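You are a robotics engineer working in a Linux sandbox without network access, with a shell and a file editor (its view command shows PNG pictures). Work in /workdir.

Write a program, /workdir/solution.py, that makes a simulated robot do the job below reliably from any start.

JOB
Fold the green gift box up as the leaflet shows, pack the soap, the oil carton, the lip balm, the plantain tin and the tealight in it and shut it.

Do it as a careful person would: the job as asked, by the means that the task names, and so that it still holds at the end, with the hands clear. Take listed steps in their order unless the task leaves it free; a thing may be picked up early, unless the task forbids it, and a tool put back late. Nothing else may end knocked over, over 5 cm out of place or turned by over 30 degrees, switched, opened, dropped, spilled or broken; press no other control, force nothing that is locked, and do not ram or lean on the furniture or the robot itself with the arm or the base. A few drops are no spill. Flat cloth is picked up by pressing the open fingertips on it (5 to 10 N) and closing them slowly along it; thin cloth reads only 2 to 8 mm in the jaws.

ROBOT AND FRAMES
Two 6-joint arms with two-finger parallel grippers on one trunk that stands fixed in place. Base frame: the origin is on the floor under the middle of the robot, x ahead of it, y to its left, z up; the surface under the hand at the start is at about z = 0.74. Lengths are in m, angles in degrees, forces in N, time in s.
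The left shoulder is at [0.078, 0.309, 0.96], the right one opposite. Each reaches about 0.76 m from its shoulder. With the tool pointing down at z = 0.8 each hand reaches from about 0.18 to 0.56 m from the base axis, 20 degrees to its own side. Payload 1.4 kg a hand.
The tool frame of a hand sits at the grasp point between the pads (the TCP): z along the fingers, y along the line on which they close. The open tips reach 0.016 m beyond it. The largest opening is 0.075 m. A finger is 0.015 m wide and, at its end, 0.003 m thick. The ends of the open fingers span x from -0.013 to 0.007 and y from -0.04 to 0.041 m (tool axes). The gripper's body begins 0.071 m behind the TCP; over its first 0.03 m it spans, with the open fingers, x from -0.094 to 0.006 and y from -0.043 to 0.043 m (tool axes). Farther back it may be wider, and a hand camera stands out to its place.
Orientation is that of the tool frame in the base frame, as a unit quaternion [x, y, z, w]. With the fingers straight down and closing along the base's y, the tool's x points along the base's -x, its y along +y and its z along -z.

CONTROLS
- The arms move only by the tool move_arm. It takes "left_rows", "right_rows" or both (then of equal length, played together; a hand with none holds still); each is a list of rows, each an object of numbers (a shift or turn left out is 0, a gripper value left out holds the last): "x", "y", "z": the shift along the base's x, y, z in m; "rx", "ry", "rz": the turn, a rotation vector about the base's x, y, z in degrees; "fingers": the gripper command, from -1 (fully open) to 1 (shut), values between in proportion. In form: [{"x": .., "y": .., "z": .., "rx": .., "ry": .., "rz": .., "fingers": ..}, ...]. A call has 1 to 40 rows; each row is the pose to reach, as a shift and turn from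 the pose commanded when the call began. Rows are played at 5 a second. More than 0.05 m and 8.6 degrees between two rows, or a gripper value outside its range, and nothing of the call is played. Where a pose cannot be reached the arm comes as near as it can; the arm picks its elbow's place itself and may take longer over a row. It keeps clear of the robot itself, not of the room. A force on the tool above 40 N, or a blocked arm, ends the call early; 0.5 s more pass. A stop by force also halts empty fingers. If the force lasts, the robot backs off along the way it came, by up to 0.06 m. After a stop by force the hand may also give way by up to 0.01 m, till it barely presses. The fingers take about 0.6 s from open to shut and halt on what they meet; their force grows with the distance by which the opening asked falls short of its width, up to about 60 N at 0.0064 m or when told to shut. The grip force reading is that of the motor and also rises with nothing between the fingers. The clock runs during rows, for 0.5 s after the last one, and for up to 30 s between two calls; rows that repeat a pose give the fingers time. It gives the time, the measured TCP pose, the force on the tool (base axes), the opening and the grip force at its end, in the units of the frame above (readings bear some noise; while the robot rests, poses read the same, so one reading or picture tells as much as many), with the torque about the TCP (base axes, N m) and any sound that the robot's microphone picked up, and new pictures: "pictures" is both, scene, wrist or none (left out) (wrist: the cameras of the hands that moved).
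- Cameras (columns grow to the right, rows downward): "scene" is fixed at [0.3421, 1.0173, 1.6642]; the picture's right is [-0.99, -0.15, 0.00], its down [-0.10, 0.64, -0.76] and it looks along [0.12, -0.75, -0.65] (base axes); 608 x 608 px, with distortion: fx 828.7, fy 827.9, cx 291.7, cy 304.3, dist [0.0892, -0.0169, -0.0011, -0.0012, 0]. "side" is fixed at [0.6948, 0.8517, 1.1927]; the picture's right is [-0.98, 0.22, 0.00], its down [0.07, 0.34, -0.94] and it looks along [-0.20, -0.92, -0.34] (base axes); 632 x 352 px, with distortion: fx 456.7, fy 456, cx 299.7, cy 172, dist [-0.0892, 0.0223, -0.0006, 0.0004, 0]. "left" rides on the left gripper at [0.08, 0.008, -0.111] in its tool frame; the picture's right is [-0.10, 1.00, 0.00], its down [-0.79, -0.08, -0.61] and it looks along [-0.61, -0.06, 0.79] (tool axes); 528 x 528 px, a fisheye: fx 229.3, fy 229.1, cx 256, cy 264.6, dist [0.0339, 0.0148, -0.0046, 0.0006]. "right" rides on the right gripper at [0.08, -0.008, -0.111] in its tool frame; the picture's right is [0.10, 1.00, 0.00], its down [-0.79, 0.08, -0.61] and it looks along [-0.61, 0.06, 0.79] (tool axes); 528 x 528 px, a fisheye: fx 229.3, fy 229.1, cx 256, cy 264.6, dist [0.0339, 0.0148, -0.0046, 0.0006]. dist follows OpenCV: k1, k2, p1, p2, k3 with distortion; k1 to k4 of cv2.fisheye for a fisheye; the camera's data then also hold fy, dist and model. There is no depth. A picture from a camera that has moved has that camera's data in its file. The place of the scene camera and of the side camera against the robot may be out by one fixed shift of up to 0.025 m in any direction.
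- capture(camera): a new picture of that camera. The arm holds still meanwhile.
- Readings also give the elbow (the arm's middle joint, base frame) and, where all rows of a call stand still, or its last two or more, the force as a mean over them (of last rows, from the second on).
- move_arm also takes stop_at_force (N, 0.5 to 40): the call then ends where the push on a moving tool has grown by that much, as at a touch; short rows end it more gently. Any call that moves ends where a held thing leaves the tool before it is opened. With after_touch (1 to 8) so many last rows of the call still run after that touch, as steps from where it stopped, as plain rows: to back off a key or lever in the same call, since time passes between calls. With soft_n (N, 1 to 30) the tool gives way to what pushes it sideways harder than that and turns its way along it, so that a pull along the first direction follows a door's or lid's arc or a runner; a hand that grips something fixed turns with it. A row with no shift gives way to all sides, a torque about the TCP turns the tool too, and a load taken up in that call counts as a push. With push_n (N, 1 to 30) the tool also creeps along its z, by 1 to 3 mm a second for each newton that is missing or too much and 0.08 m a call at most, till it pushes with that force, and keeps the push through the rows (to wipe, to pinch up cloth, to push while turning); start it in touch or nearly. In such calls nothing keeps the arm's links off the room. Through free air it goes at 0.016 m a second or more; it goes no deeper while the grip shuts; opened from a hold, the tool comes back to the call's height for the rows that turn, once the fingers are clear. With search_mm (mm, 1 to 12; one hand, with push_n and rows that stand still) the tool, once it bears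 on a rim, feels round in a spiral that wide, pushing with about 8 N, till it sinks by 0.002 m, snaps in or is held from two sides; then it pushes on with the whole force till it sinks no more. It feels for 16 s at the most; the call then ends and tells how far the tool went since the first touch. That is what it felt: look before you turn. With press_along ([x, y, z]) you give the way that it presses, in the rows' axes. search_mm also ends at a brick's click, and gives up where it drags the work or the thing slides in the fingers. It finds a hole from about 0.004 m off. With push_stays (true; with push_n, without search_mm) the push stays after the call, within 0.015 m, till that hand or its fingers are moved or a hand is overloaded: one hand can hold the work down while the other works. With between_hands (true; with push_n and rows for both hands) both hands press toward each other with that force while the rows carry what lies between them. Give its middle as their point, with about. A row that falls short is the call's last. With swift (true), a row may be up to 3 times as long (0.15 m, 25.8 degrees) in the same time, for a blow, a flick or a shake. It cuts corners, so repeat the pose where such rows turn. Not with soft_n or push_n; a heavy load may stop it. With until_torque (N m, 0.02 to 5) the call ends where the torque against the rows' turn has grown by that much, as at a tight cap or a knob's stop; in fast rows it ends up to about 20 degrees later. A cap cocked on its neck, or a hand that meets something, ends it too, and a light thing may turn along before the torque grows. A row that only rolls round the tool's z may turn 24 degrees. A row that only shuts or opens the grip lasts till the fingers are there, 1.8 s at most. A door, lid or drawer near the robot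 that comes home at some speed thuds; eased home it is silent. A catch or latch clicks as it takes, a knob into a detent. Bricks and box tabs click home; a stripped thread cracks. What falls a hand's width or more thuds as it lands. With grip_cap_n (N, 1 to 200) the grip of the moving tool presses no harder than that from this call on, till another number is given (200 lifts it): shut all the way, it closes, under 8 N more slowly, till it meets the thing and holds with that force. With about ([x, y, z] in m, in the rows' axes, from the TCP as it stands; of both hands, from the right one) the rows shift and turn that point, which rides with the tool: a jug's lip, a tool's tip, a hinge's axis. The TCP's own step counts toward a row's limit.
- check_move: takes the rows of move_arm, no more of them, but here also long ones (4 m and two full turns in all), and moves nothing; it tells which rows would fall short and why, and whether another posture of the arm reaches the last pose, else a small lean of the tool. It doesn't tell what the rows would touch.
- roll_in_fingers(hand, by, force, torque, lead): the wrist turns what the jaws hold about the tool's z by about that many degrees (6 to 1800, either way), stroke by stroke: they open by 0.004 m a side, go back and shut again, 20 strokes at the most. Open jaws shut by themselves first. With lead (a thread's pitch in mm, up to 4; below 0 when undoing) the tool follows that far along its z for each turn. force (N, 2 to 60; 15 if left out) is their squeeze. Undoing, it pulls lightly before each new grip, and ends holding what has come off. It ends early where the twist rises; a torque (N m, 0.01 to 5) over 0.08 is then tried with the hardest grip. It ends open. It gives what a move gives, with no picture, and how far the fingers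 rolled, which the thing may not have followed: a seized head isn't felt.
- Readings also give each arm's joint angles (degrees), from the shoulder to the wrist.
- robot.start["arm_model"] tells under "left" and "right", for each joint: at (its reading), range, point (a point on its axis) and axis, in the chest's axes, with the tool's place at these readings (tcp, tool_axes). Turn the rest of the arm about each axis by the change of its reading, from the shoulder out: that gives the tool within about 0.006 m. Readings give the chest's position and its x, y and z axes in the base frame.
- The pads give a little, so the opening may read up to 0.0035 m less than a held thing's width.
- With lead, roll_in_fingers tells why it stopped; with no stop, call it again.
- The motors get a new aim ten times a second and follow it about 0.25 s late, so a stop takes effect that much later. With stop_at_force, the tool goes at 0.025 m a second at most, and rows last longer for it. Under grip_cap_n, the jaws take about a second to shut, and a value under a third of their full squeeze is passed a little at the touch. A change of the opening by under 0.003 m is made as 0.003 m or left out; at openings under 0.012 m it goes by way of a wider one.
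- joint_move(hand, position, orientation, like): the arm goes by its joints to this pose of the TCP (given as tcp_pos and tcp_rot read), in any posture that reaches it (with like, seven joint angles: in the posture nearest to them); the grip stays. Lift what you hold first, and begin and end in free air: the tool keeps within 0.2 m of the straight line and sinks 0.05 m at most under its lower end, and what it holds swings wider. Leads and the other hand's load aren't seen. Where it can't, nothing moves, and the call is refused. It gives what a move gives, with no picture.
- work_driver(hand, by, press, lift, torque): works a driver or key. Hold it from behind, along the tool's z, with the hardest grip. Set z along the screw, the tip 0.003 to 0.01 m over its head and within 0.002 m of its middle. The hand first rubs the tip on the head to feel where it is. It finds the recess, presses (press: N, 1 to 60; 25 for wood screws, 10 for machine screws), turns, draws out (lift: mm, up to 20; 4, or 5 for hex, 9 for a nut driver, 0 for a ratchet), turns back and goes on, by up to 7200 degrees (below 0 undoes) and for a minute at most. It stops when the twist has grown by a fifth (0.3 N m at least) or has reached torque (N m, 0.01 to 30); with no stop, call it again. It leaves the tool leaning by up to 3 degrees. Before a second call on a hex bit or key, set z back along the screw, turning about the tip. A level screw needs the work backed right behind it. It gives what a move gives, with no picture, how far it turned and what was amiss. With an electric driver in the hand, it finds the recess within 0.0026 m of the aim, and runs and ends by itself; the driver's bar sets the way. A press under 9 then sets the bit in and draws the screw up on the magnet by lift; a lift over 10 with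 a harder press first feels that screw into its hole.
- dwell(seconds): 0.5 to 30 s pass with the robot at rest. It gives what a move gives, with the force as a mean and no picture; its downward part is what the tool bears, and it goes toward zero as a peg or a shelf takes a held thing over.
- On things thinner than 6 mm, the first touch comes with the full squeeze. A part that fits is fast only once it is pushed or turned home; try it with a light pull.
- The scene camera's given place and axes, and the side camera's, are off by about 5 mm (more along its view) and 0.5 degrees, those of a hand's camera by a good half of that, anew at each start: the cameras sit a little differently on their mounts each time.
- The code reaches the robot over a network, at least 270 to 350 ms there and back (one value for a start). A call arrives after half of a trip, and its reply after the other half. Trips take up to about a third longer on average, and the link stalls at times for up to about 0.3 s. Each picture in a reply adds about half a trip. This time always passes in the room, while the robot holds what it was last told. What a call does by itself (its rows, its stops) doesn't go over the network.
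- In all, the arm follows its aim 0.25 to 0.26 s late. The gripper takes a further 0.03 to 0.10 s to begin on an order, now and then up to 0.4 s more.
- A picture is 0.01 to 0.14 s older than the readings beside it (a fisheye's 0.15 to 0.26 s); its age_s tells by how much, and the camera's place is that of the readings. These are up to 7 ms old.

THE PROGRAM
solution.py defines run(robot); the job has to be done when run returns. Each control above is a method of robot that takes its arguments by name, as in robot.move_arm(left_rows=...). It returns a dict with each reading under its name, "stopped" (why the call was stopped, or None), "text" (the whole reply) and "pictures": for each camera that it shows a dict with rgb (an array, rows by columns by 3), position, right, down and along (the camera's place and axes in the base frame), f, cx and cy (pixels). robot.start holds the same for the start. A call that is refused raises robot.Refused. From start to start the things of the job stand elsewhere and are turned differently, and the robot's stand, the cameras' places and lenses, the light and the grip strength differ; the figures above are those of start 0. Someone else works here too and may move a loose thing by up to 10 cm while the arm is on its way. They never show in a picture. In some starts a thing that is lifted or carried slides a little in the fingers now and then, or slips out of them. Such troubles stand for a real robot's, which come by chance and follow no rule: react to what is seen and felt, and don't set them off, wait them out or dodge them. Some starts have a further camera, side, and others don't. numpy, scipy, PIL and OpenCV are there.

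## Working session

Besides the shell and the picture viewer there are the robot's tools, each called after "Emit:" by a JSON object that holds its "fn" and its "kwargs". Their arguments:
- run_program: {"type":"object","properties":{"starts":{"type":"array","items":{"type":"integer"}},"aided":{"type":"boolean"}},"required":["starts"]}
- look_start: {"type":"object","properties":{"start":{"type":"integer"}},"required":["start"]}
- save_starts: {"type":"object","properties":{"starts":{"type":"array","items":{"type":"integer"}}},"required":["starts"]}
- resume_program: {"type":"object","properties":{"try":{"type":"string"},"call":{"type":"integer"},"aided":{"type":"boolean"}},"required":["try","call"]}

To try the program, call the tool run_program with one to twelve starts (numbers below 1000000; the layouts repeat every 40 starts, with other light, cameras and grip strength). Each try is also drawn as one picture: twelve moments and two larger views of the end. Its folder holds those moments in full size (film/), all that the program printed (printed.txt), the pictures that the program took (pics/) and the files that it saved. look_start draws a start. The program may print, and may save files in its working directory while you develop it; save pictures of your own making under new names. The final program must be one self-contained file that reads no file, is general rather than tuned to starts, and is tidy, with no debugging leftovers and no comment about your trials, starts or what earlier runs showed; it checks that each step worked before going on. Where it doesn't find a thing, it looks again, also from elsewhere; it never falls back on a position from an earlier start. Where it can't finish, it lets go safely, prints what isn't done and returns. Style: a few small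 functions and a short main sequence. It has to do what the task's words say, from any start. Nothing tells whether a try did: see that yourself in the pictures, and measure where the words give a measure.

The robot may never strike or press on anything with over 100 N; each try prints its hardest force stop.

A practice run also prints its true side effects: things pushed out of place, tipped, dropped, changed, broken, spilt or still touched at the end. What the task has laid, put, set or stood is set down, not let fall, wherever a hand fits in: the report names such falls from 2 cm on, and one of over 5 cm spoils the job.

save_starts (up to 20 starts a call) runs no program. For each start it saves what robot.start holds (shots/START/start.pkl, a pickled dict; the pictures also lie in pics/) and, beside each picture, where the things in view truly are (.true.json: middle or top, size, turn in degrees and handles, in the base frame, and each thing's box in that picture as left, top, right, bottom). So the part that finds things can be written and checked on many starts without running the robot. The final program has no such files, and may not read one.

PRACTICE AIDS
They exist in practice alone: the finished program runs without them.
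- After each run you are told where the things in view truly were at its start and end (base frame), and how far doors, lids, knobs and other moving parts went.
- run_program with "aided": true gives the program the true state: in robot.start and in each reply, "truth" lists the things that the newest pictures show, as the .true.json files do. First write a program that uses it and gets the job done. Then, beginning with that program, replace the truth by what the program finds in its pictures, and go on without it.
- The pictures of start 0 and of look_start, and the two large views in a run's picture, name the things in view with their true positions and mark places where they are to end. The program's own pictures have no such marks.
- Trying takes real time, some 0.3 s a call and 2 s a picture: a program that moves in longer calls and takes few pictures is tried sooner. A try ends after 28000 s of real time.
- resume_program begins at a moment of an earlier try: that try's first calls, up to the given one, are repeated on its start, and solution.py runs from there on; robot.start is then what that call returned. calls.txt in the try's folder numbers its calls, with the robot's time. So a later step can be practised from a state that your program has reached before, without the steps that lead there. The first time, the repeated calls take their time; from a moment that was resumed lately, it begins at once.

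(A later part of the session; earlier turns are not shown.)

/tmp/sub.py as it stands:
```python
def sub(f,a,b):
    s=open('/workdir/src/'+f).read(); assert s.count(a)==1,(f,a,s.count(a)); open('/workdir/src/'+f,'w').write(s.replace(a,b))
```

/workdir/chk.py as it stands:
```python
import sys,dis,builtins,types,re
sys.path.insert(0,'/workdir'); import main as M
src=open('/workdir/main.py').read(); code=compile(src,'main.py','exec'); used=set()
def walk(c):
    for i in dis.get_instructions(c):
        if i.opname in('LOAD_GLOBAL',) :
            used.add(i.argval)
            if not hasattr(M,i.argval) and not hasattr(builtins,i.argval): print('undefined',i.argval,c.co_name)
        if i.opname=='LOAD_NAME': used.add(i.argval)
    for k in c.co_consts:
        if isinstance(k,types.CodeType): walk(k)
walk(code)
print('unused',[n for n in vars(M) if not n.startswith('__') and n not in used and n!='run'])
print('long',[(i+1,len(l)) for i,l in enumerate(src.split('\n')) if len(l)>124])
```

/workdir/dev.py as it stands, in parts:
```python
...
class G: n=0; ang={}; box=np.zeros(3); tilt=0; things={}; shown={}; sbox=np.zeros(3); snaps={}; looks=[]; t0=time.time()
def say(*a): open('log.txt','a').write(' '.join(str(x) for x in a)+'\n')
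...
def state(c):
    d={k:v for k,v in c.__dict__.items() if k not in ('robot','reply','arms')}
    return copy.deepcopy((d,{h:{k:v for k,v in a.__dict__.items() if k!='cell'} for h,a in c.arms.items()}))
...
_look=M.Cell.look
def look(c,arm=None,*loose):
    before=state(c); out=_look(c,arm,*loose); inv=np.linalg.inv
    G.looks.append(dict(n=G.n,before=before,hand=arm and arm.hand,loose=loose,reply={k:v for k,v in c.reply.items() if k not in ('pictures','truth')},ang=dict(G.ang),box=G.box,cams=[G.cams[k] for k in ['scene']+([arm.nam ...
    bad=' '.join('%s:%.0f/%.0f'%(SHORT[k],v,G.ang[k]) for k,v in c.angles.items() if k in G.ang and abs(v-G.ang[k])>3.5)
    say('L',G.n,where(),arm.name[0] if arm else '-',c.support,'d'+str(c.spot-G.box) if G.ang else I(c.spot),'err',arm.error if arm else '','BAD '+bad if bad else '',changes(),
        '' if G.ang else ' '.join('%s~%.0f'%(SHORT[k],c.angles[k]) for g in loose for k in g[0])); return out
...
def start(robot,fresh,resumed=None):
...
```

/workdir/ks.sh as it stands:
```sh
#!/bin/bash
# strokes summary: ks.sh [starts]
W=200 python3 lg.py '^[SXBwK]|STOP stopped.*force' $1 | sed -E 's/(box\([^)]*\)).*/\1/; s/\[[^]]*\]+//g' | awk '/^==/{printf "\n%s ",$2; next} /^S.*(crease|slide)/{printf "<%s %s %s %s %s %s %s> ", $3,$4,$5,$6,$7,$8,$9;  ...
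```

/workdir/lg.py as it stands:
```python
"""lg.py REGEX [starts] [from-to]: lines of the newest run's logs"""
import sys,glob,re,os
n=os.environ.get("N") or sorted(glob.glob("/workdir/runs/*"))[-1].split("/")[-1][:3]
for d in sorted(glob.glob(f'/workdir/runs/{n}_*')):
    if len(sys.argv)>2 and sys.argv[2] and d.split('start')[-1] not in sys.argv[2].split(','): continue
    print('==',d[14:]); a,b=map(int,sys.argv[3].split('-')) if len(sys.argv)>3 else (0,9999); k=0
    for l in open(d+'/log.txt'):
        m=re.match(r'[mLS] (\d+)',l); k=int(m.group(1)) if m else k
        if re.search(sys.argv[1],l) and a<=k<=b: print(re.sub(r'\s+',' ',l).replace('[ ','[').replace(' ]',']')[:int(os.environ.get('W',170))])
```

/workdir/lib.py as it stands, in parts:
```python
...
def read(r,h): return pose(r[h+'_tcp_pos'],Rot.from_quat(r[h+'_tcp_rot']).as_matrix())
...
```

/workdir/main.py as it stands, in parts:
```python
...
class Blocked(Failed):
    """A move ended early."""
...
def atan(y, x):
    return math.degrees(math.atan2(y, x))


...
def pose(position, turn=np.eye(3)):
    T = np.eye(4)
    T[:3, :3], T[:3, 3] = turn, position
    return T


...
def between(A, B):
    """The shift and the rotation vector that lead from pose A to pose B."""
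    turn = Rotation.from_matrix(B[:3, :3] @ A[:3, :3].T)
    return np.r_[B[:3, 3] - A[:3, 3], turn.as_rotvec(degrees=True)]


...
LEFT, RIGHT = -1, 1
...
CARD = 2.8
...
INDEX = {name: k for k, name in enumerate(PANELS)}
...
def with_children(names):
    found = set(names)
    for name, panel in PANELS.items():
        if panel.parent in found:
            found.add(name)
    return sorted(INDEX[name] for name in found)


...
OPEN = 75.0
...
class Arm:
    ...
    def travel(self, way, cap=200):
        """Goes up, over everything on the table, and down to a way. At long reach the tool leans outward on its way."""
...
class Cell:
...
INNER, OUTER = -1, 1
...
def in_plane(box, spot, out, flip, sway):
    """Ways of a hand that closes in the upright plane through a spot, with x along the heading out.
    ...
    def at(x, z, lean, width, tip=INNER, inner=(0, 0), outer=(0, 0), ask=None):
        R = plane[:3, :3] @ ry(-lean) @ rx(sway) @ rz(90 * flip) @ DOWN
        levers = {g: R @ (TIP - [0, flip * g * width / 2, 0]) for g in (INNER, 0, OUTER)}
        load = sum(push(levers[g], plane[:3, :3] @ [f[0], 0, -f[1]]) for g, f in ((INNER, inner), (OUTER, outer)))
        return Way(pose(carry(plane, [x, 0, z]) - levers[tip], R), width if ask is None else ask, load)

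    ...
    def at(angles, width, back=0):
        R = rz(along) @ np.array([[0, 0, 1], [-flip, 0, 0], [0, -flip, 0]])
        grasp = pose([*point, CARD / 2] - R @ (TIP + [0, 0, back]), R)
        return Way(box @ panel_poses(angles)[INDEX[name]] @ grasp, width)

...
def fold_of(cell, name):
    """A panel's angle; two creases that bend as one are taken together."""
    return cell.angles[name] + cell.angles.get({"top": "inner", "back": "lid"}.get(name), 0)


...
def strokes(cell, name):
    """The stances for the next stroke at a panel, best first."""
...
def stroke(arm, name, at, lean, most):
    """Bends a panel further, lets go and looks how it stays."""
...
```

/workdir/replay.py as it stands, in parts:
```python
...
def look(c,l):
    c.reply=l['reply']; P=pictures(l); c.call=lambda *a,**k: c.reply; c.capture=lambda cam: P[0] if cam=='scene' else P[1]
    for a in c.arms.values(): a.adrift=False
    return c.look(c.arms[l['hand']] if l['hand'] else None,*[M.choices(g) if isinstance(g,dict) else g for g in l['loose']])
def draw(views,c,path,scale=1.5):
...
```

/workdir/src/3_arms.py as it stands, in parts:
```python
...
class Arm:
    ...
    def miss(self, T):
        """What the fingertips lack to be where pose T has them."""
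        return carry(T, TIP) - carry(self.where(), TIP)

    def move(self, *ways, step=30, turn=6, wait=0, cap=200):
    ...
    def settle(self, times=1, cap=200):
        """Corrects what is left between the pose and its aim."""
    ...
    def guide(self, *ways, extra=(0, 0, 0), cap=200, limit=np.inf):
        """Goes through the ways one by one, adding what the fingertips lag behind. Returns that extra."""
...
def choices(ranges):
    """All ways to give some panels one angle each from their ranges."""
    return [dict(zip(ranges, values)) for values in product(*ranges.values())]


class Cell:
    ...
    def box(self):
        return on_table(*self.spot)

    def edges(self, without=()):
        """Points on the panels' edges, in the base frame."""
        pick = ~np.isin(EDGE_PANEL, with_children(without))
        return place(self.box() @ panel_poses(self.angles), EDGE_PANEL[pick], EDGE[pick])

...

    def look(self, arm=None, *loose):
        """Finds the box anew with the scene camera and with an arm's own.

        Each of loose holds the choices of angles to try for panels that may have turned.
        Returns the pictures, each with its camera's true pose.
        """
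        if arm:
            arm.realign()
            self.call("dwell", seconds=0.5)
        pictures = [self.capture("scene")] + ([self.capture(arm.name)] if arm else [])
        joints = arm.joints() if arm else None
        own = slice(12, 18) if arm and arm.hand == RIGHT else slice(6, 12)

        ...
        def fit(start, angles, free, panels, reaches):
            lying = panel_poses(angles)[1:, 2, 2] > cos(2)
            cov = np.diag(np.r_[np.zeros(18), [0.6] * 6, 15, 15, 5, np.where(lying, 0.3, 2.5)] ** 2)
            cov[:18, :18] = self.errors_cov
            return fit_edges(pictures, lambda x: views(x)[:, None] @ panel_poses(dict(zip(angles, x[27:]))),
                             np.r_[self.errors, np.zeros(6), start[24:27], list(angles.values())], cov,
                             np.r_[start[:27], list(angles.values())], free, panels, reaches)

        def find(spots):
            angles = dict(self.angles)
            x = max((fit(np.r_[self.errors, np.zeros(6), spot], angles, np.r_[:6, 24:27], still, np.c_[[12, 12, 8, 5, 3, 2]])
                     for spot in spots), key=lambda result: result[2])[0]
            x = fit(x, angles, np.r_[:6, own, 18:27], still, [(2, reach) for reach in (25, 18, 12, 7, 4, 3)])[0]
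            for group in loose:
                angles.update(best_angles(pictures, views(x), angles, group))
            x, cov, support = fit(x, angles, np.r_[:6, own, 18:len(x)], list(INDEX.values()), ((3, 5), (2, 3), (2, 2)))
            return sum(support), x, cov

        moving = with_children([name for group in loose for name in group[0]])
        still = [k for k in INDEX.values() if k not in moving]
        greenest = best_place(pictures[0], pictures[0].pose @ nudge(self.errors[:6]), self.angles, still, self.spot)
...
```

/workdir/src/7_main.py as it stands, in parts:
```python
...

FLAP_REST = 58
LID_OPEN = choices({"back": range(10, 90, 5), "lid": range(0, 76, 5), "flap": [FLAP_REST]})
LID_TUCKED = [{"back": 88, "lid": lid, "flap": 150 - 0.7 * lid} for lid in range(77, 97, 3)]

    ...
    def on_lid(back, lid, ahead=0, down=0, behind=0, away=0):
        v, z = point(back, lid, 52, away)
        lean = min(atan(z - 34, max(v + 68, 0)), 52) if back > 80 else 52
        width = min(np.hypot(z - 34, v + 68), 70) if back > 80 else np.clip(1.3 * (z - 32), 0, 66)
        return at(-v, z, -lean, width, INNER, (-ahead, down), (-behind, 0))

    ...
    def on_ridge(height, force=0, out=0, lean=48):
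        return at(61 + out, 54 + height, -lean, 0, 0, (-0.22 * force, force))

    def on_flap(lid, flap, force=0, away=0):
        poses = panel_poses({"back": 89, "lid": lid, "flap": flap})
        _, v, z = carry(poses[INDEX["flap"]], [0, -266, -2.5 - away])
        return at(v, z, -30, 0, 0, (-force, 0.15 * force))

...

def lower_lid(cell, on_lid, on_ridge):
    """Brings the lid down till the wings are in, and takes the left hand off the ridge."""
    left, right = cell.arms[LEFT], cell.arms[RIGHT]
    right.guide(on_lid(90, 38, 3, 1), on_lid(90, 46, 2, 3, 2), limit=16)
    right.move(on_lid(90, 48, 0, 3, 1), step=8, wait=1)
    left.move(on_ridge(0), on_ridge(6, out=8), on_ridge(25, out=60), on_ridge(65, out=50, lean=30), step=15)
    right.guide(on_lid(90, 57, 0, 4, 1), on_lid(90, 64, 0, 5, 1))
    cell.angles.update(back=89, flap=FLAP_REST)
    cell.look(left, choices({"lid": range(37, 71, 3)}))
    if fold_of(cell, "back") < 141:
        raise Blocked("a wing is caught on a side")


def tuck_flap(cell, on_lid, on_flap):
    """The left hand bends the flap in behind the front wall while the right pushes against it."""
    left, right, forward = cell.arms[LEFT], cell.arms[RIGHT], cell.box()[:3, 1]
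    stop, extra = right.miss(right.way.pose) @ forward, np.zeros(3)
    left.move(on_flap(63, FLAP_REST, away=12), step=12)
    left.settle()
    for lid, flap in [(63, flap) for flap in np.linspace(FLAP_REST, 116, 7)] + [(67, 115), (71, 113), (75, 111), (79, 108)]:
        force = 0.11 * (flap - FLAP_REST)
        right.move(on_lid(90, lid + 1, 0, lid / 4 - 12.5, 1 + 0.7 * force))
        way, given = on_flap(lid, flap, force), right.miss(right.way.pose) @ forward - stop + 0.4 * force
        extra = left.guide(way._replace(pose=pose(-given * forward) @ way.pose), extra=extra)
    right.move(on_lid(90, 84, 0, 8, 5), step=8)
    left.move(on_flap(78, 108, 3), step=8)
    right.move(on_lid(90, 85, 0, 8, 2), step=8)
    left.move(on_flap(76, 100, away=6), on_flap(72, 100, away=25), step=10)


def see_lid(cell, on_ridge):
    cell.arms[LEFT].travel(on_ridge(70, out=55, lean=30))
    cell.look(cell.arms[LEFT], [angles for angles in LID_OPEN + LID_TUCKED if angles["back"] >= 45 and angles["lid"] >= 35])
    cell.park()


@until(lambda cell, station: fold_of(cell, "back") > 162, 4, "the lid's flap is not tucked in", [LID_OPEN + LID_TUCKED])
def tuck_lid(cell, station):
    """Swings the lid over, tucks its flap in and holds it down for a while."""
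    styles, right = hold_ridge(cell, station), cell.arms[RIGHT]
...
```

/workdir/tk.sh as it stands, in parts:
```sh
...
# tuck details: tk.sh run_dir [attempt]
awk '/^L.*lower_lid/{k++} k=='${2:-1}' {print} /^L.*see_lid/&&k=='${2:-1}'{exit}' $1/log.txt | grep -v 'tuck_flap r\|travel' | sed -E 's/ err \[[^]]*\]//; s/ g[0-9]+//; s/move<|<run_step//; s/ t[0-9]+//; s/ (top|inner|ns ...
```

```bash
cd /workdir; cat > /tmp/e1.py <<'EOF'
exec(open('/tmp/sub.py').read())
sub('3_arms.py','def look(self, arm=None, *loose):','def look(self, arm=None, *loose, guesses=({},)):')
sub('3_arms.py','''        Each of loose holds the choices of angles to try for panels that may have turned.
''','''        Each of loose holds choices of angles for panels that may have turned, to be told apart by their faces.
        Guesses, the likeliest first, are such choices to be told apart by their edges.
''')
sub('3_arms.py','''            x, cov, support = fit(x, angles, np.r_[:6, own, 18:len(x)], list(INDEX.values()), ((3, 5), (2, 3), (2, 2)))
            return sum(support), x, cov

        moving = with_children([name for group in loose for name in group[0]])
''','''            fits = [fit(x, {**angles, **guess}, np.r_[:6, own, 18:len(x)], list(INDEX.values()), ((3, 5), (2, 3), (2, 2)))
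                    for guess in guesses]
            x, cov, support = fits[np.argmax([sum(support) - 4 * rank for rank, (_, _, support) in enumerate(fits)])]
            return sum(support), x, cov

        moving = with_children([name for group in (*loose, guesses) for name in group[0]])
''')
s=open('/workdir/src/7_main.py').read()
a=s.index('def lower_lid'); b=s.index('def see_lid')
s=s[:a]+'''def lower_lid(cell, on_lid, on_ridge):
    """Brings the lid down till the wings are in, takes the left hand off the ridge and sets the lid by sight
    so that the flap can swing in over the ridge. Returns by how much more the lid has to be asked to turn."""
    left, right, more = cell.arms[LEFT], cell.arms[RIGHT], 0
    right.guide(on_lid(90, 38, 3, 1), on_lid(90, 46, 2, 3, 2), limit=16)
    right.move(on_lid(90, 48, 0, 3, 1), step=8, wait=1)
    left.move(on_ridge(0), on_ridge(6, out=8), on_ridge(25, out=60), on_ridge(65, out=50, lean=30), step=15)
    right.guide(on_lid(90, 55, 0, 4, 1))
    for _ in range(5):
        right.move(on_lid(90, AJAR + more, 0, 4, 1), step=4, wait=3)
        cell.angles.update(back=89, flap=FLAP_REST)
        cell.look(left, guesses=choices({"lid": [AJAR + off for off in (0, -6, 6, 12, -12, 18, -18, -24)]}))
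        beyond = fold_of(cell, "back") - 89 - AJAR
        if beyond < -11 and more >= 0:
            raise Blocked("a wing is caught on a side")
        if -6 < beyond < 2:
            break
        more -= np.clip(beyond + 1.5, -6, 9)
    return more


def tuck_flap(cell, on_lid, on_flap, more):
    """The left hand bends the flap in behind the front wall while the right pushes against it."""
    left, right, forward = cell.arms[LEFT], cell.arms[RIGHT], cell.box()[:3, 1]
    stop, extra = right.miss(right.way.pose) @ forward, np.zeros(3)
    left.move(on_flap(AJAR, FLAP_REST, away=12), step=12)
    left.settle()
    for lid, flap in [(AJAR, flap) for flap in np.linspace(FLAP_REST, 116, 7)] + [(67, 115), (71, 113), (75, 111), (79, 108)]:
        force = 0.11 * (flap - FLAP_REST)
        right.move(on_lid(90, lid + more, 0, 4 + (lid - AJAR) / 5, 1 + 0.7 * force))
        way, given = on_flap(lid, flap, force), right.miss(right.way.pose) @ forward - stop + 0.4 * force
        extra = left.guide(way._replace(pose=pose(-given * forward) @ way.pose), extra=extra)
    right.move(on_lid(90, 84 + more / 2, 0, 8, 5), step=8)
    left.move(on_flap(78, 108, 3), step=8)
    right.move(on_lid(90, 85, 0, 8, 2), step=8)
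    left.move(on_flap(76, 100, away=6), on_flap(72, 100, away=25), step=10)


'''+s[b:]
open('/workdir/src/7_main.py','w').write(s)
sub('7_main.py','FLAP_REST = 58\n','FLAP_REST = 58\nAJAR = 63  # the lid\'s angle at which the flap is bent in\n')
sub('7_main.py','    lower_lid(cell, on_lid, on_ridge)\n','    more = lower_lid(cell, on_lid, on_ridge)\n')
sub('7_main.py','    tuck_flap(cell, on_lid, on_flap)\n','    tuck_flap(cell, on_lid, on_flap, more)\n')
s=open('/workdir/dev.py').read()
s=s.replace("def look(c,arm=None,*loose):\n    before=state(c); out=_look(c,arm,*loose);","def look(c,arm=None,*loose,**kw):\n    before=state(c); out=_look(c,arm,*loose,**kw);").replace("loose=loose,","loose=loose,kw=kw,")
s=s.replace("'err',arm.error if arm else '',","'err',arm.error if arm else '','T%.0f/%.0f'%(M.fold_of(c,'back'),G.ang.get('back',0)+G.ang.get('lid',0)) if kw else '',")
open('/workdir/dev.py','w').write(s)
s=open('/workdir/replay.py').read()
s=s.replace("for g in l['loose']])","for g in l['loose']],**l.get('kw',{}))")
open('/workdir/replay.py','w').write(s)
EOF
python3 /tmp/e1.py; python3 build.py; python3 chk.py; grep -h '^S.*pack ' runs/092_start40/log.txt | tail -1 | cut -c1-60;  grep -n 'hold_ridge' runs/092_start40/log.txt | sed -n 1,12p | cut -c1-90; grep '^B' runs/092_start40/log.txt runs/092_start67/log.txt | cut -c1-220
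```

```text
unused []
long [(698, 126), (774, 125), (1250, 126), (1329, 128), (1581, 126), (1622, 126)]
S 804 t1792 pack tealight box(401 5 1) nw=86 lid=15 nbe=87 f
542:L 659 approach<hold_ridge l 346 d[-3.  -2.4  0.6] err [ 0.5  0.9 -0.5 -2.9  1.5 -2.3] 
543:m 660 t1520 move<hold_ridge l (-4 61 64) e(4 -0 2) w0 g46  
544:m 661 t1522 settle<hold_ridge l (-2 59 65) e(2 2 1) w0 g46  
545:m 662 t1524 move<hold_ridge l (-4 60 48) e(4 2 6) w0 g46  inner=89 top=90 
682:L 814 approach<hold_ridge l 332 d[-2.7 -2.4 -0.7] err [ 0.7  1.  -0.8 -3.   1.8 -2.2] 
683:m 815 t1818 move<hold_ridge l (-5 62 64) e(5 -1 2) w0 g40  
684:m 816 t1820 settle<hold_ridge l (2 61 65) e(-2 0 1) w0 g40  
685:m 817 t1822 move<hold_ridge l (-3 62 47) e(3 -1 7) w0 g40  
737:L 876 approach<hold_ridge l 313 d[-1.8 -2.   0. ] err [ 0.4  0.8 -0.5 -3.   1.6 -2.4] 
738:m 877 t1925 move<hold_ridge l (-5 61 65) e(5 -0 1) w0 g46  
739:m 878 t1926 settle<hold_ridge l (5 60 66) e(-5 1 0) w0 g46  
740:m 879 t1928 move<hold_ridge l (-4 62 48) e(4 -1 6) w0 g46  back=50 
runs/092_start40/log.txt:B 558   File "/workdir/main.py", line 942, in approach|    raise Blocked("the box has moved")|main.Blocked: the box has moved|
runs/092_start40/log.txt:B 1058 /main.py", line 957, in run_step|    raise Failed(complaint.format(*what))|main.Failed: the lid's flap is not tucked in|
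runs/092_start67/log.txt:B 1309 /main.py", line 957, in run_step|    raise Failed(complaint.format(*what))|main.Failed: the lid's flap is not tucked in|
```

```bash
cd /workdir; ./ks.sh 53,56,59,67 2>&1 | cut -c1-700 | head -40; grep -h STOP runs/092_start*/log.txt | grep -v 'held thing' | cut -c1-170
```

```text
092_start53 l45s20 -0>3; l45s20 3>21; l36s20 21>36; l45s30 36>81; <t179 crease near side (454 -52 16)> <t201 slide (340 12 20) > l45s-0 0>4; l45s-0 4>8; l45s-0 8>23; l45s-0 23>72; l45s-0 72>82; <t333 crease far side (331 5 21)> <t365 slide (365 2 -1) > l55s10 0>2; l55s10 2>2; l55s10 2>2; l55s10 2>2; l55s10 2>2; l55s10 2>2; l55s20 1>2; l55s20 2>1; l55s20 1>3; l55s20 3>1; l55s20 1>2; l55s20 2>3; l55s20 3>4; r55s20 4>-0; l55s20 0>2; r55s20 2>0; l55s20 0>1; r55s20 1>1; l55s10 1>2; l55s10 2>3; l55s10 3>3; l55s20 3>2; l55s20 2>4; r55s20 4>14; <t1323 slide (366 2 -1) > r46s10 14>26; r46s10 26>69; <t1381 crease top (369 2 -1) > r45s-0 -0>-2; r45s-0 -2>1; r45s-0 1>1; r45s-0 1>10; r45s-0 10>28; r45s-0
092_start56 r45s20 0>3; r45s20 3>19; r36s20 19>33; r36s20 33>76; <t192 slide (398 13 20) > l45s10 77>84; <t228 crease near side (397 13 20)> <t248 slide (345 11 20) > l45s-0 0>7; l45s-0 7>13; l45s-0 13>35; l45s-0 35>84; <t352 crease far side (327 -2 22)> <t382 slide (370 1 0) > l55s10 0>0; l55s10 0>0; l55s10 0>0; l55s10 0>0; l55s10 0>0; l55s10 0>0; l55s20 0>0; l55s20 0>-0; l55s20 -0>1; l55s20 1>1; l55s20 1>1; l55s20 1>1; l55s10 1>1; l55s10 1>1; l55s20 1>-1; l55s20 -1>1; l55s20 1>1; l55s10 1>1; l55s20 1>-1; l55s20 -1>-0; l55s20 -0>-0; l55s20 -0>6; l55s20 6>14; r46s10 14>27; r46s10 27>69; <t1244 crease top (373 -11 3) > r45s-0 -0>-0; r45s-0 -0>5; r45s-0 5>8; r45s-0 8>29; r45s-0 29>78; r45s-0 7
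092_start59 r36s20 -0>2; r36s20 2>16; [STOP 72 move<stroke] r36s30 17>32; r36s30 32>48; r36s30 48>80; <t239 slide (400 15 20) > l45s10 81>85; <t277 crease near side (401 17 20)> <t297 slide (345 12 20) > l45s-0 0>20; l45s-0 20>70; l45s-0 70>84; <t381 crease far side (343 10 20)> <t412 slide (367 2 -1) > l55s10 -0>-0; l55s10 -0>-0; l55s10 -0>-0; l55s10 -0>2; l55s10 2>2; l55s10 2>2; l55s20 2>2; l55s20 2>2; l55s20 2>2; l55s10 2>2; l55s10 2>2; l55s10 2>2; l55s20 1>0; l55s20 0>0; l55s20 0>0; l55s20 0>0; l55s20 0>0; l55s20 0>0; r55s20 0>2; l55s10 1>0; l55s10 0>0; l55s10 0>0; l55s10 0>0; l55s10 0>-0; l55s10 -0>-0; l46s10 -0>-0; l46s10 -0>2; l46s10 2>2; l46s10 2>2; l46s10 2>2; l46s10 2>2; l55s20 2>2
092_start67 r36s20 0>7; l36s20 7>17; r36s20 18>32; r36s30 32>80; <t241 slide (399 14 20) > l45s10 81>84; <t279 crease near side (398 15 20)> <t299 slide (345 10 20) > l45s-0 0>0; l45s-0 0>7; l45s-0 7>22; l45s-0 22>73; l45s-0 73>84; <t431 crease far side (333 -1 21)> <t462 slide (366 -4 -1) > l55s10 0>2; l55s10 2>0; l55s10 0>0; l55s10 0>2; l55s10 2>2; l55s10 2>2; l55s20 2>2; l55s20 2>1; l55s20 1>1; l55s10 1>1; l55s10 1>1; l55s10 1>1; l55s10 1>1; l55s20 1>0; l55s20 0>4; l55s20 4>6; l55s10 6>16; <t1172 slide (368 -1 -1) > r46s10 15>28; r46s10 28>70; <t1230 crease top (372 -4 -1) > r45s-0 -0>-2; r45s-0 -2>-2; r45s-0 -2>-2; r45s-0 -2>-0; r45s-0 -0>-0; r45s-0 -0>-0; r45s-0 -0>10; r45s-0 10>32; r45
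m 57 t114 move<prise r (-119 -3 3) e(5 1 -2) w53 g6  box(472 -79 -19)  STOP stopped in row 1 (right hand): the force on t
m 142 t295 move<prise l (119 23 2) e(-3 -4 -0) w56 g0  box(344 11 20)  STOP stopped in row 1 (left hand): the force on th
m 162 t334 move<prise l (119 19 2) e(-4 -1 -0) w54 g3  box(338 7 21)  STOP stopped in row 1 (left hand): the force on th
m 290 t681 move<prise l (1 141 9) e(-1 -10 -7) w71 g0   STOP stopped in row 4 (left hand): the force on th
m 72 t140 move<stroke r (-115 -5 33) e(0 5 -8) w75 g0  box(453 3 -6) ns=33  STOP stopped in row 3 (right hand): the force on t
m 46 t82 move<prise l (-123 -1 10) e(9 1 -9) w63 g0   STOP stopped in row 4 (left hand): the force on th
m 498 t1198 move<squash r (-15 124 21) e(-5 -21 -14) w48 g6  box(368 -7 -1) inner=13 top=58  STOP stopped in row 16 (right hand): the arm was b
m 56 t102 move<prise l (-127 3 5) e(12 -5 -3) w63 g0   STOP stopped in row 4 (left hand): the force on th
m 609 t1395 move<prise r (-29 -255 6) e(1 8 -4) w53 g0   STOP stopped in row 4 (right hand): the force on t
m 302 t693 move<set_anchor r (-22 137 15) e(2 -4 -4) w75 g0  box(366 -8 0)  STOP stopped in row 7 (right hand): the force on t
```

```bash
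cd /workdir; pr(){ awk -v a=$2 -v b=$3 '/^S.*clear_way/{} /^K top/{k++} k>=a&&k<b&&/prise|^K top|^L.*stroke/' runs/092_start$1/log.txt | sed -E 's/ err \[([^]]*)\]//; s/move<|<run_step|<next_stroke//; s/ t[0-9]+//; s/^m [0-9]+ //; s/prise//; s/settle<//' | tr -s ' ' | tr '\n' '|' | sed 's/|K/\nK/g'; echo; }; for s in 56 59 53 67; do echo "== $s"; pr $s 1 4 | cut -c1-420; done; for s in 43 46 61 77; do echo "== $s ok"; grep -B9 -m3 '^K top' runs/092_start$s/log.txt | grep 'prise\|^K top'| sed -E 's/move<|<run_step|<next_stroke//; s/ t[0-9]+//; s/^m [0-9]+ //; s/prise//; s/settle<//' | tr -s ' ' | tr '\n' '|' | sed 's/|K/\nK/g' | cut -c1-330; echo; done
```

```text
== 56
K top l lean55 sway10 0->0 true 1 -0| l (-24 144 11) e(4 -3 3) w69 g0 | l (-18 141 13) e(-2 0 0) w69 g0 | l (-23 138 -1) e(3 -7 2) w68 g0 | l (-23 136 -1) e(3 -5 2) w64 g7 | l (-26 119 18) e(6 1 9) w43 g0 |L 286 stroke l 322 d[-0.3 -1.7 0.2] 
K top l lean55 sway10 0->0 true 1 -0| l (-23 144 10) e(3 -3 3) w69 g0 | l (-21 141 11) e(1 0 2) w69 g0 | l (-23 138 -1) e(4 -6 2) w69 g0 box(380 4 0) | l (-23 135 -1) e(3 -4 2) w63 g7 | l (-26 118 17) e(6 2 10) w39 g0 |L 296 stroke l 348 d[-0.4 -1.5 0.3] 
K top l lean55 sway10 0->0 true 1 -0| l (-3 145 12) e(3 -4 1) w72 g0 | l (-0 139 13) e(0 2 1) w72 g0 | l (-4 138 -1) e(4 -6 3) w68 g0 | l (-4 136 -1) e(4 -5 3) w64 g7 | l (-10 118 12) e(10 3 15) w26 g0 |L 306 stroke l 344 d[-0.7 -1.5 0.3] |
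== 59
K top l lean55 sway10 -0->-0 true 1 -0| l (-24 144 11) e(4 -3 2) w69 g0 | l (-20 139 14) e(-0 1 -0) w69 g0 | l (-25 137 -2) e(5 -5 3) w68 g0 | l (-26 135 -2) e(6 -3 4) w64 g9 | l (-28 118 15) e(8 2 12) w37 g0 |L 292 stroke l 324 d[-0.5 -4. 0.6] BAD ffe:87/82 fbe:88/82 
K top l lean55 sway10 -0->-0 true 0 -0| l (-23 143 11) e(3 -2 3) w72 g0 | l (-16 140 14) e(-4 1 -1) w72 g0 | l (-26 136 -2) e(6 -4 4) w68 g0 | l (-26 135 -3) e(6 -3 4) w67 g7 | l (-28 117 14) e(8 4 12) w37 g0 box(365 5 -1) |L 302 stroke l 320 d[ 0.1 -3.8 -0.3] BAD ffe:87/82 fbe:87/82 
K top l lean55 sway10 -0->-0 true 0 -0| l (-5 142 11) e(5 -2 2) w69 g0 | l (3 140 15) e(-3 1 -1) w69 g0 | l (-7 137 -3) e(7 -6 4) w68 g0 | l (-7 135 -3) e(7 -3 5) w64 g9 | l (-9 119 15) e(9 2 11) w40 g0 |L 312 stroke l 335 d[ 0.2 -2.3 -0.1] BAD ffe:87/82 fbe:87/82 |
== 53
K top l lean55 sway10 0->2 true 1 -0| l (-24 145 11) e(4 -4 3) w72 g0 | l (-20 141 12) e(0 0 1) w72 g0 | l (-23 139 0) e(3 -7 1) w68 g0 | l (-23 137 -0) e(3 -6 1) w64 g9 | l (-26 117 16) e(6 3 11) w31 g0 box(368 -1 -1) |L 273 stroke l 319 d[ 0.5 -2.4 -0. ] 
K top l lean55 sway10 2->2 true 1 -0| l (-23 142 12) e(3 -2 1) w71 g0 | l (-20 141 12) e(-0 0 1) w71 g0 | l (-24 139 1) e(4 -8 1) w71 g0 | l (-24 137 0) e(4 -5 1) w65 g6 | l (-26 118 19) e(6 3 8) w41 g0 |L 283 stroke l 315 d[ 0.3 -1.5 0. ] 
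K top l lean55 sway10 2->2 true 1 -0| l (-4 145 11) e(4 -4 2) w70 g0 | l (1 140 12) e(-1 1 1) w70 g0 | l (-2 139 0) e(2 -7 1) w70 g0 | l (-3 136 -0) e(3 -5 2) w65 g6 | l (-4 117 18) e(4 4 9) w39 g0 |L 293 stroke l 340 d[ 0.8 -1.8 0.1] |
== 67
K top l lean55 sway10 0->2 true 1 -0| l (-24 144 10) e(3 -3 3) w71 g0 | l (-23 141 11) e(3 -0 3) w71 g0 | l (-24 139 0) e(3 -7 1) w71 g0 | l (-24 136 -0) e(4 -4 1) w64 g11 | l (-26 117 17) e(6 3 9) w35 g0 |L 311 stroke l 321 d[-1.2 -1.2 -0.1] BAD nfe:90/82 fbe:85/82 
K top l lean55 sway10 2->0 true 1 -0| l (-25 143 11) e(5 -2 2) w72 g0 | l (-19 141 13) e(-1 0 1) w72 g0 | l (-25 138 -1) e(5 -7 2) w68 g0 | l (-25 136 -1) e(5 -5 2) w63 g6 | l (-27 118 17) e(7 2 10) w38 g0 |L 321 stroke l 318 d[-1.3 -1.5 0.1] BAD nfe:90/82 nbe:86/83 
K top l lean55 sway10 0->0 true 1 -0| l (-4 143 10) e(4 -2 3) w72 g0 | l (3 140 14) e(-3 1 -1) w72 g0 | l (-3 139 -1) e(3 -8 3) w71 g0 | l (-4 136 -1) e(4 -5 3) w64 g10 | l (-5 119 17) e(5 1 10) w40 g0 |L 331 stroke l 343 d[-1.1 -1.1 0.4] BAD nfe:90/82 |
== 43 ok
 l (-26 144 10) e(6 -3 3) w71 g0 | l (-20 140 13) e(-0 1 0) w71 g0 | l (-25 138 -2) e(5 -7 3) w71 g0 box(370 -5 0) | l (-26 135 -2) e(5 -4 4) w65 g6 | l (-29 119 15) e(9 2 12) w33 g0 box(369 -3 0) 
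K top l lean55 sway10 -0->-0 true 1 -0| l (-24 143 11) e(4 -2 2) w71 g0 | l (-21 141 11) e(1 -0 2) w71 g0 | l (-26 138 -3) e(6 -6 4) w70 g0 | l (-26 135 -3) e(6 -4 4) w64 g6 | l (-27 118 16) e(7 3 11) w40 g0 
K top l lean55 sway10 -0->0 true 1 -0| l (-25 144 11) e(5 -3 2) w69 g0 | l (-20 139 14) e(-0 2 -1) w69 g0 | l (-26 138 -2) e(6 -6 4) w69 g0 | l (-26 136 -3) e(6 -4 4) w64 g8 | l (-30 121 16) e(10 -1 10) w38 g0 top=4 
K top l lean55 sway10 0->-0 true 4 -1|

== 46 ok
 l (-24 145 11) e(4 -4 3) w71 g0 | l (-20 141 14) e(0 -0 -0) w71 g0 | l (-25 138 -1) e(5 -7 2) w70 g0 box(370 -5 -1) | l (-25 135 -1) e(5 -3 3) w63 g11 | l (-27 118 18) e(7 2 9) w42 g0 
K top l lean55 sway10 -0->0 true 2 -1| l (-23 144 12) e(3 -3 2) w69 g0 | l (-20 141 12) e(0 0 1) w69 g0 | l (-26 138 -2) e(6 -7 3) w69 g0 | l (-26 135 -2) e(6 -4 4) w61 g11 box(370 -7 -1) | l (-29 117 14) e(9 3 13) w34 g0 box(369 -5 -1) 
K top l lean55 sway10 0->0 true 2 -1| l (-23 144 11) e(3 -3 2) w69 g0 | l (-21 140 12) e(1 1 1) w69 g0 | l (-27 138 -2) e(7 -7 3) w69 g0 | l (-28 136 -2) e(8 -4 4) w64 g7 | l (-30 124 18) e(10 -3 9) w45 g0 top=10 
K top l lean55 sway10 0->8 true 10 -1|

== 61 ok
 l (-4 143 11) e(4 -3 3) w70 g0 | l (2 140 14) e(-2 1 -0) w70 g0 | l (-3 139 1) e(2 -7 1) w70 g0 | l (-2 137 0) e(2 -5 1) w65 g6 | l (-6 118 19) e(6 2 8) w40 g0 box(365 -4 -2) 
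K top l lean55 sway10 0->1 true 1 -0| l (-3 144 11) e(3 -3 2) w69 g0 | l (-1 140 12) e(1 0 2) w69 g0 | l (-4 139 0) e(4 -8 1) w68 g0 | l (-4 136 -0) e(4 -5 2) w62 g11 | l (-6 119 19) e(7 1 7) w43 g0 
K top l lean55 sway10 1->-1 true 1 -1| l (-24 144 10) e(4 -3 3) w71 g0 | l (-20 139 14) e(0 1 -0) w71 g0 | l (-23 138 0) e(3 -7 1) w71 g0 box(364 -6 -2) | l (-23 135 -0) e(3 -4 2) w65 g10 | l (-26 117 19) e(6 3 8) w43 g0 
K top l lean55 sway10 -1->-1 true 1 -1|

== 77 ok
 l (-25 146 10) e(5 -5 3) w70 g0 | l (-22 141 12) e(2 0 1) w70 g0 | l (-24 138 -0) e(4 -6 2) w69 g0 | l (-25 136 -0) e(4 -4 2) w64 g6 | l (-27 125 21) e(6 -4 6) w47 g0 box(380 -11 -1) top=14 
K top l lean55 sway10 0->12 true 14 -1
K top r lean46 sway10 12->23 true 25 -1
K top r lean46 sway10 23->22 true 24 -1|
```

```bash
cd /workdir; for s in 56 59; do awk '/^K top/{exit} {print}' runs/092_start$s/log.txt | tail -12 | cut -c1-110; done; grep '^K top' runs/092_start59/log.txt | awk '{printf "%s%s %s | ", $3,$5,$8}' | tail -c 420; echo; grep -c '^K top' runs/092_start59/log.txt; python3 - <<'EOF'
import re,glob
import numpy as np
for d in sorted(glob.glob('/workdir/runs/09[12]_start*')+glob.glob('/workdir/runs/089_start*')):
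    t=open(d+'/log.txt').read()
    g=[int(x) for x in re.findall(r'move<hold_ridge l .* w0 g(\d+)',t)]
    K=re.findall(r'^K (.*?) [lr] lean\d+ sway\S+ (-?\d+)->',t,re.M)
    n={k:sum(1 for a,b in K if a.endswith(k) and int(b)<9) for k in ('side','top','wing','flap')}
    print(d[-11:].replace('_start',' '),'g',max(g,default=0),*n.values(),end=' | ')
EOF
```

```text
N tealight True (488 294 -70) true(489 297 748 -80 0)
S 262 t602 clear_way [array([370,   0,   0]), array([400,   0,   0])] box(380 7 0) nbe=82 ns=83 nfe=82 fbe=82 
m 263 t607 move<travel l (-23 127 70) e(3 1 0) w75 g0  
L 266 approach<next_stroke l 317 d[-0.7 -2.2  0. ] err [-0.6  0.9  0.4 -2.3  0.6 -0.8]   
m 267 t612 move<prise l (-25 144 11) e(5 -3 3) w72 g0  
m 268 t613 settle<prise l (-15 140 14) e(-5 1 -1) w72 g0  
m 269 t617 move<prise l (-23 138 -0) e(3 -6 1) w68 g0  
m 270 t623 move<prise l (-23 136 -0) e(3 -5 2) w65 g7  
m 271 t626 move<prise l (-26 118 18) e(6 3 9) w40 g0  
m 272 t629 move<stroke l (-22 142 27) e(2 -8 -1) w75 g0  
m 273 t630 move<stroke l (-13 130 76) e(-7 -2 -2) w75 g0  
L 276 stroke<next_stroke l 349 d[-1.  -2.3  0.1] err [-0.3  1.   0.4 -2.3  0.7 -0.7]   
N tealight True (502 287 -64) true(504 292 748 57 0)
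S 268 t635 clear_way [array([370,   0,   0]), array([408.9,   0. ,   0. ])] box(368 3 -1) nfe=82 ns=84 nbe=83 
m 269 t640 move<travel l (-25 129 68) e(5 -2 2) w75 g0  
L 272 approach<next_stroke l 301 d[ 0.  -3.8  0.1] err [-1.1  0.2  0.   4.2 -2.5  0.3] BAD ffe:87/82 fbe:89/82
m 273 t646 move<prise l (-24 145 12) e(4 -4 1) w70 g0  
m 274 t647 settle<prise l (-20 140 13) e(0 1 1) w70 g0  
m 275 t651 move<prise l (-25 136 -1) e(5 -5 2) w70 g0  box(368 1 -1) 
m 276 t657 move<prise l (-26 135 -2) e(5 -3 3) w65 g11  
m 277 t660 move<prise l (-28 118 17) e(8 2 10) w41 g0  
m 278 t663 move<stroke l (-22 141 27) e(2 -8 -1) w75 g0  box(367 3 -1) 
m 279 t664 move<stroke l (-15 131 75) e(-5 -3 -1) w75 g0  
L 282 stroke<next_stroke l 310 d[ 0.2 -3.7  0.3] err [-0.8  0.3  0.1  4.2 -2.5  0.4] BAD ffe:87/82 fbe:88/82  
ay10 0 | lsway10 0 | lsway20 1 | lsway20 1 | lsway20 1 | lsway20 1 | lsway20 0 | lsway20 0 | rsway20 1 | lsway10 1 | lsway10 1 | lsway10 1 | lsway10 1 | lsway10 1 | lsway10 1 | lsway10 1 | lsway10 1 | lsway10 1 | lsway10 1 | lsway10 1 | lsway10 1 | lsway20 1 | lsway20 1 | lsway20 1 | lsway10 1 | lsway10 1 | lsway10 1 | lsway20 2 | lsway20 4 | lsway20 6 | lsway10 8 | rsway20 7 | rsway20 17 | rsway10 43 | rsway10 72 | 
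45
089 17 g 42 4 4 6 3 | 089 23 g 42 2 1 5 2 | 089 41 g 41 4 7 8 2 | 089 50 g 46 4 5 6 3 | 089 55 g 0 3 0 0 0 | 089 60 g 45 3 1 7 2 | 089 62 g 42 3 1 2 4 | 089 65 g 45 3 2 5 3 | 089 69 g 42 8 8 10 3 | 089 72 g 38 6 1 6 5 | 089 79 g 42 3 2 7 3 | /089 9 g 40 2 3 7 3 | 091 23 g 43 2 1 5 6 | 091 42 g 44 3 2 5 3 | 091 44 g 46 3 9 6 1 | 091 45 g 0 0 0 0 0 | 091 47 g 43 4 9 3 1 | 091 51 g 44 4 4 5 2 | 091 54 g 38 3 14 7 2 | 091 55 g 0 3 5 0 0 | 091 58 g 44 4 2 5 2 | 091 74 g 44 3 2 6 2 | 091 75 g 46 5 7 5 6 | 091 78 g 46 3 1 4 2 | 092 40 g 46 7 2 6 3 | 092 43 g 37 3 5 4 4 | 092 46 g 40 2 4 5 3 | 092 48 g 46 3 8 5 3 | 092 53 g 45 5 24 7 2 | 092 56 g 44 4 23 5 4 | 092 59 g 39 3 43 8 2 | 092 61 g 40 3 5 7 3 | 092 66 g 44 4 4 3 2 | 092 67 g 42 5 17 9 6 | 092 71 g 42 5 5 4 3 | 092 77 g 37 3 1 6 1 | 
```

```bash
cd /workdir; cat > exp.py <<'EOF'
import dev, main as M, numpy as np
from main import *
def prise2(arm, at, length, lean, cap=8, cap0=8, slow=False, tilt=0, ff=0, N=17, split=(9.5,13), extra=16, n=8, tag=''):
    width, edge = length + extra, length - 3
    level, anchor = -atan(CARD, width)+tilt, edge - width
    arm.move(*[at(length + 6, z, -9, width, OUTER) for z in (20, 8)], step=12)
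    arm.settle()
    arm.move(*[at(length + 6, z, -9, width, OUTER, outer=(0, press)) for z, press in ((4, 0), (0, 0), (0, 3))],
             *[at(x, 0, -9, width, OUTER, outer=(-2, 3)) for x in (length + 3, length, edge)],
             *[at(edge, 0, a, width, OUTER, outer=(0, 3)) for a in (-6, level)],
             at(edge, 0, level, width, OUTER, (0, split[0]), (0, split[1])))
    arm.way = arm.way._replace(width=0)
    arm.move(at(anchor, CARD, level, width, INNER, (0, split[0]), (0, split[1]), ask=0), wait=1, cap=cap0)
    out=['sq w%.0f'%arm.width()]
    ways=[at(anchor, CARD, level, width, inner=(0, N), outer=(-ff,0), ask=0)]+[at(anchor, CARD, a, width - 2, inner=(0, N), outer=(-ff,0), ask=0) for a in np.linspace(level, lean, n)[1:]]
    def rec(): out.append('%.0f+%.0f w%.0f g%.0f'%(dev.G.ang['top'],dev.G.ang['inner'],arm.width(),arm.cell.reply[arm.name+'_gripper_force']))
    if slow:
        for w in ways: arm.move(w,turn=8,cap=cap); rec()
    else:
        arm.move(*ways, turn=8.2, wait=1, cap=cap); rec()
    arm.way = arm.way._replace(width=arm.width())
    dev.say('V',tag,*[o+' |' for o in out])
    return anchor, lean
def trial(c,variants,name='top'):
    for v in variants:
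        v=dict(v); tag=str(v); pick=v.pop('pick',None)
        found=strokes(c,name); opt=found[0][1]
        if pick: opt=next(o for _,o,_ in found if pick(o))
        arm=c.arms[opt.hand]; stance,lean=opt.style
        above = in_plane(c.box(), *stance)(-25, 70, 0, OPEN)
        arm.travel(above) if (abs(between(arm.way.pose, above.pose)) > [40, 40, 40, 5, 5, 8]).any() else None
        c.look(arm)
        M.prise=lambda arm,at,length,lean,play: prise2(arm,at,length,lean,tag=tag,**v)
        M.stroke(arm,name,in_plane(c.box(),*stance),lean,140)
        if dev.G.ang['top']+dev.G.ang['inner']>3.5: break
EOF
cat > solution.py <<'EOF'
import sys; sys.path.insert(0,'/workdir')
import dev, main as M, numpy as np, exp
def go(c): exp.trial(c,[dict(slow=True),dict(slow=True,tilt=-2),dict(slow=True,split=(7,15)),dict(slow=True,N=12),dict(slow=True,cap=12),dict(slow=True,cap=12,ff=4),dict(slow=True,cap=16,ff=5,N=19)])
def run(robot): dev.start(robot,M.run,go)
EOF
```

```text
(no output)
```

Emit:
{"fn": "resume_program", "kwargs": {"try": "092_start59", "call": 269, "aided": true}}

```text
start 59: the program ran to its end; ended at 853 s after 121 calls; force stops 1, the hardest at 40 N; side effects: none; picture: runs/093_start59/film.png
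truly, at the start (base frame, m): green gift box middle [0.448, 0.008, 0.741], turned 174.0 degrees; soap middle [0.419, 0.361, 0.75], turned 78.0 degrees; green gift box inside top [0.447, 0.006, 0.743], turned 174.0 degrees; oil carton middle [0.391, -0.406, 0.751], turned 43.0 degrees; lip balm middle [0.388, -0.326, 0.751], turned 67.0 degrees; plantain tin middle [0.344, 0.28, 0.749], turned 114.0 degrees; tealight middle [0.504, 0.292, 0.748], turned -33.0 degrees; green gift box right front ear middle [0.332, 0.113, 0.741], turned to -0.0 degrees (shut 90.0, open 0.0); green gift box right side middle [0.322, 0.021, 0.741], turned to 0.0 degrees (shut 90.0, open 0.0); green gift box right lid wing middle [0.315, -0.16, 0.741], turned to 0.0 degrees (shut 90.0, open 0.0); green gift box right back ear middle [0.313, -0.07, 0.741], turned to 0.0 degrees (shut 90.0, open 0.0); green gift box wall top middle [0.46, 0.126, 0.741], turned to -0.0 degrees (shut 90.0, open 0.0); green gift box front wall middle [0.457, 0.098, 0.741], turned to -0.0 degrees (shut 90.0, open 0.0); green gift box inner wall middle [0.463, 0.153, 0.741], turned to -0.0 degrees (shut 90.0, open 0.0); green gift box lid middle [0.43, -0.169, 0.741], turned to -0.0 degrees (shut 90.0, open 0.0); green gift box back wall middle [0.438, -0.083, 0.741], turned to -0.0 degrees (shut 90.0, open 0.0)
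truly, at the end (base frame, m): green gift box middle [0.342, -0.014, 0.742], turned -180.0 degrees; soap middle [0.419, 0.361, 0.75], turned 78.0 degrees; green gift box inside top [0.342, -0.016, 0.743], turned -180.0 degrees; oil carton middle [0.391, -0.406, 0.751], turned 43.0 degrees; lip balm middle [0.438, -0.345, 0.751], turned 68.0 degrees; plantain tin middle [0.344, 0.28, 0.749], turned 114.0 degrees; tealight middle [0.504, 0.292, 0.748], turned -33.0 degrees; green gift box inner wall middle [0.341, 0.132, 0.744], turned to 7.1 degrees (shut 90.0, open 0.0); green gift box wall top middle [0.341, 0.105, 0.741], turned to 0.3 degrees (shut 90.0, open 0.0); green gift box front wall middle [0.341, 0.077, 0.742], turned to -0.5 degrees (shut 90.0, open 0.0); green gift box right front ear middle [0.266, 0.053, 0.769], turned to 81.9 degrees (shut 90.0, open 0.0); green gift box left front ear middle [0.416, 0.054, 0.769], turned to 81.2 degrees (shut 90.0, open 0.0); green gift box right side middle [0.237, -0.015, 0.766], turned to 83.5 degrees (shut 90.0, open 0.0); green gift box left side middle [0.446, -0.013, 0.766], turned to 84.8 degrees (shut 90.0, open 0.0); green gift box right back ear middle [0.265, -0.082, 0.769], turned to 82.0 degrees (shut 90.0, open 0.0); green gift box left back ear middle [0.419, -0.081, 0.768], turned to 81.2 degrees (shut 90.0, open 0.0)
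truly, parts that move: green gift box right front ear turns from 90 (shut) to 0 (open) degrees: -0 at the start, -12.5 to 149.9 on the way, 81.9 at the end; green gift box right side turns from 90 (shut) to 0 (open) degrees: 0 at the start, 0 to 140.6 on the way, 83.5 at the end; green gift box right lid wing turns from 90 (shut) to 0 (open) degrees: 0 at the start, 0 to 0.4 on the way, 0.3 at the end; green gift box right back ear turns from 90 (shut) to 0 (open) degrees: 0 at the start, -12.5 to 149.4 on the way, 82 at the end; green gift box wall top turns from 90 (shut) to 0 (open) degrees: -0 at the start, -0.4 to 14.6 on the way, 0.3 at the end; green gift box front wall turns from 90 (shut) to 0 (open) degrees: -0 at the start, -1.2 to 1.1 on the way, -0.5 at the end; green gift box inner wall turns from 90 (shut) to 0 (open) degrees: -0 at the start, -0.6 to 21.3 on the way, 7.1 at the end; green gift box lid turns from 90 (shut) to 0 (open) degrees: -0 at the start, -0.2 to 0.7 on the way, -0 at the end
```

```bash
cd /workdir; d=$(ls -d runs/* | tail -1); grep '^[VKX]' $d/log.txt | cut -c1-260
```

```text
V {'slow': True} sq w65 | 1+0 w65 g12 | 5+4 w65 g10 | 10+9 w64 g7 | 0+-0 w53 g0 | 0+-0 w30 g0 | 0+-0 w6 g0 | 0+-0 w0 g33 | 0+-0 w0 g34 |
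K top l lean55 sway10 -0->-0 true 0 -0
V {'slow': True, 'tilt': -2} sq w65 | 1+-0 w65 g6 | 4+4 w62 g8 | 9+8 w61 g6 | 13+12 w58 g6 | 1+-0 w45 g0 | 1+-0 w24 g0 | 1+-0 w0 g20 | 1+-0 w0 g24 |
K top l lean55 sway10 -0->-0 true 1 -0
V {'slow': True, 'split': (7, 15)} sq w67 | 1+-0 w67 g10 | 5+4 w67 g8 | 10+8 w66 g5 | 0+-0 w46 g0 | 0+-0 w24 g0 | 0+-0 w0 g10 | 0+-0 w0 g11 | 0+-0 w0 g11 |
K top l lean55 sway10 0->-0 true 1 -0
V {'slow': True, 'N': 12} sq w65 | 1+-0 w65 g11 | 5+4 w64 g9 | 10+8 w64 g6 | 0+-0 w59 g0 | 0+-0 w39 g0 | 0+-0 w11 g0 | 0+-0 w0 g14 | 0+-0 w0 g14 |
K top l lean55 sway10 -0->-0 true 1 -0
V {'slow': True, 'cap': 12} sq w64 | 1+-0 w64 g9 | 5+4 w63 g13 | 9+8 w62 g8 | 1+-1 w50 g0 | 1+-1 w30 g0 | 1+-1 w14 g0 | 1+-1 w0 g25 | 1+-1 w0 g25 |
K top l lean55 sway10 -0->2 true 1 -1
V {'slow': True, 'cap': 12, 'ff': 4} sq w58 | 2+0 w58 g11 | 5+4 w58 g10 | 9+8 w57 g7 | 13+11 w52 g4 | 14+15 w49 g9 | 15+21 w48 g9 | 0+7 w26 g0 | 0+7 w1 g0 |
K top l lean55 sway10 2->6 true 0 7
```

```bash
cd /workdir; cat > solution.py <<'EOF'
import sys,os; sys.path.insert(0,'/workdir')
import dev, main as M, numpy as np, exp
def go(c):
    k=int(open('/tmp/cnt').read()); open('/tmp/cnt','w').write(str(k+1))
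    exp.trial(c,eval(open('/tmp/variants').read())[k])
def run(robot): dev.start(robot,M.run,go)
EOF
echo 0 > /tmp/cnt; cat > /tmp/variants <<'EOF'
[[dict(slow=True,extra=10),dict(extra=10),dict(slow=True,extra=7),dict(extra=7)],
 [dict(tilt=-2),dict(tilt=-4),dict(slow=True,tilt=-4),dict(slow=True,ff=3),dict(ff=3)]]
EOF
```

```text
(no output)
```

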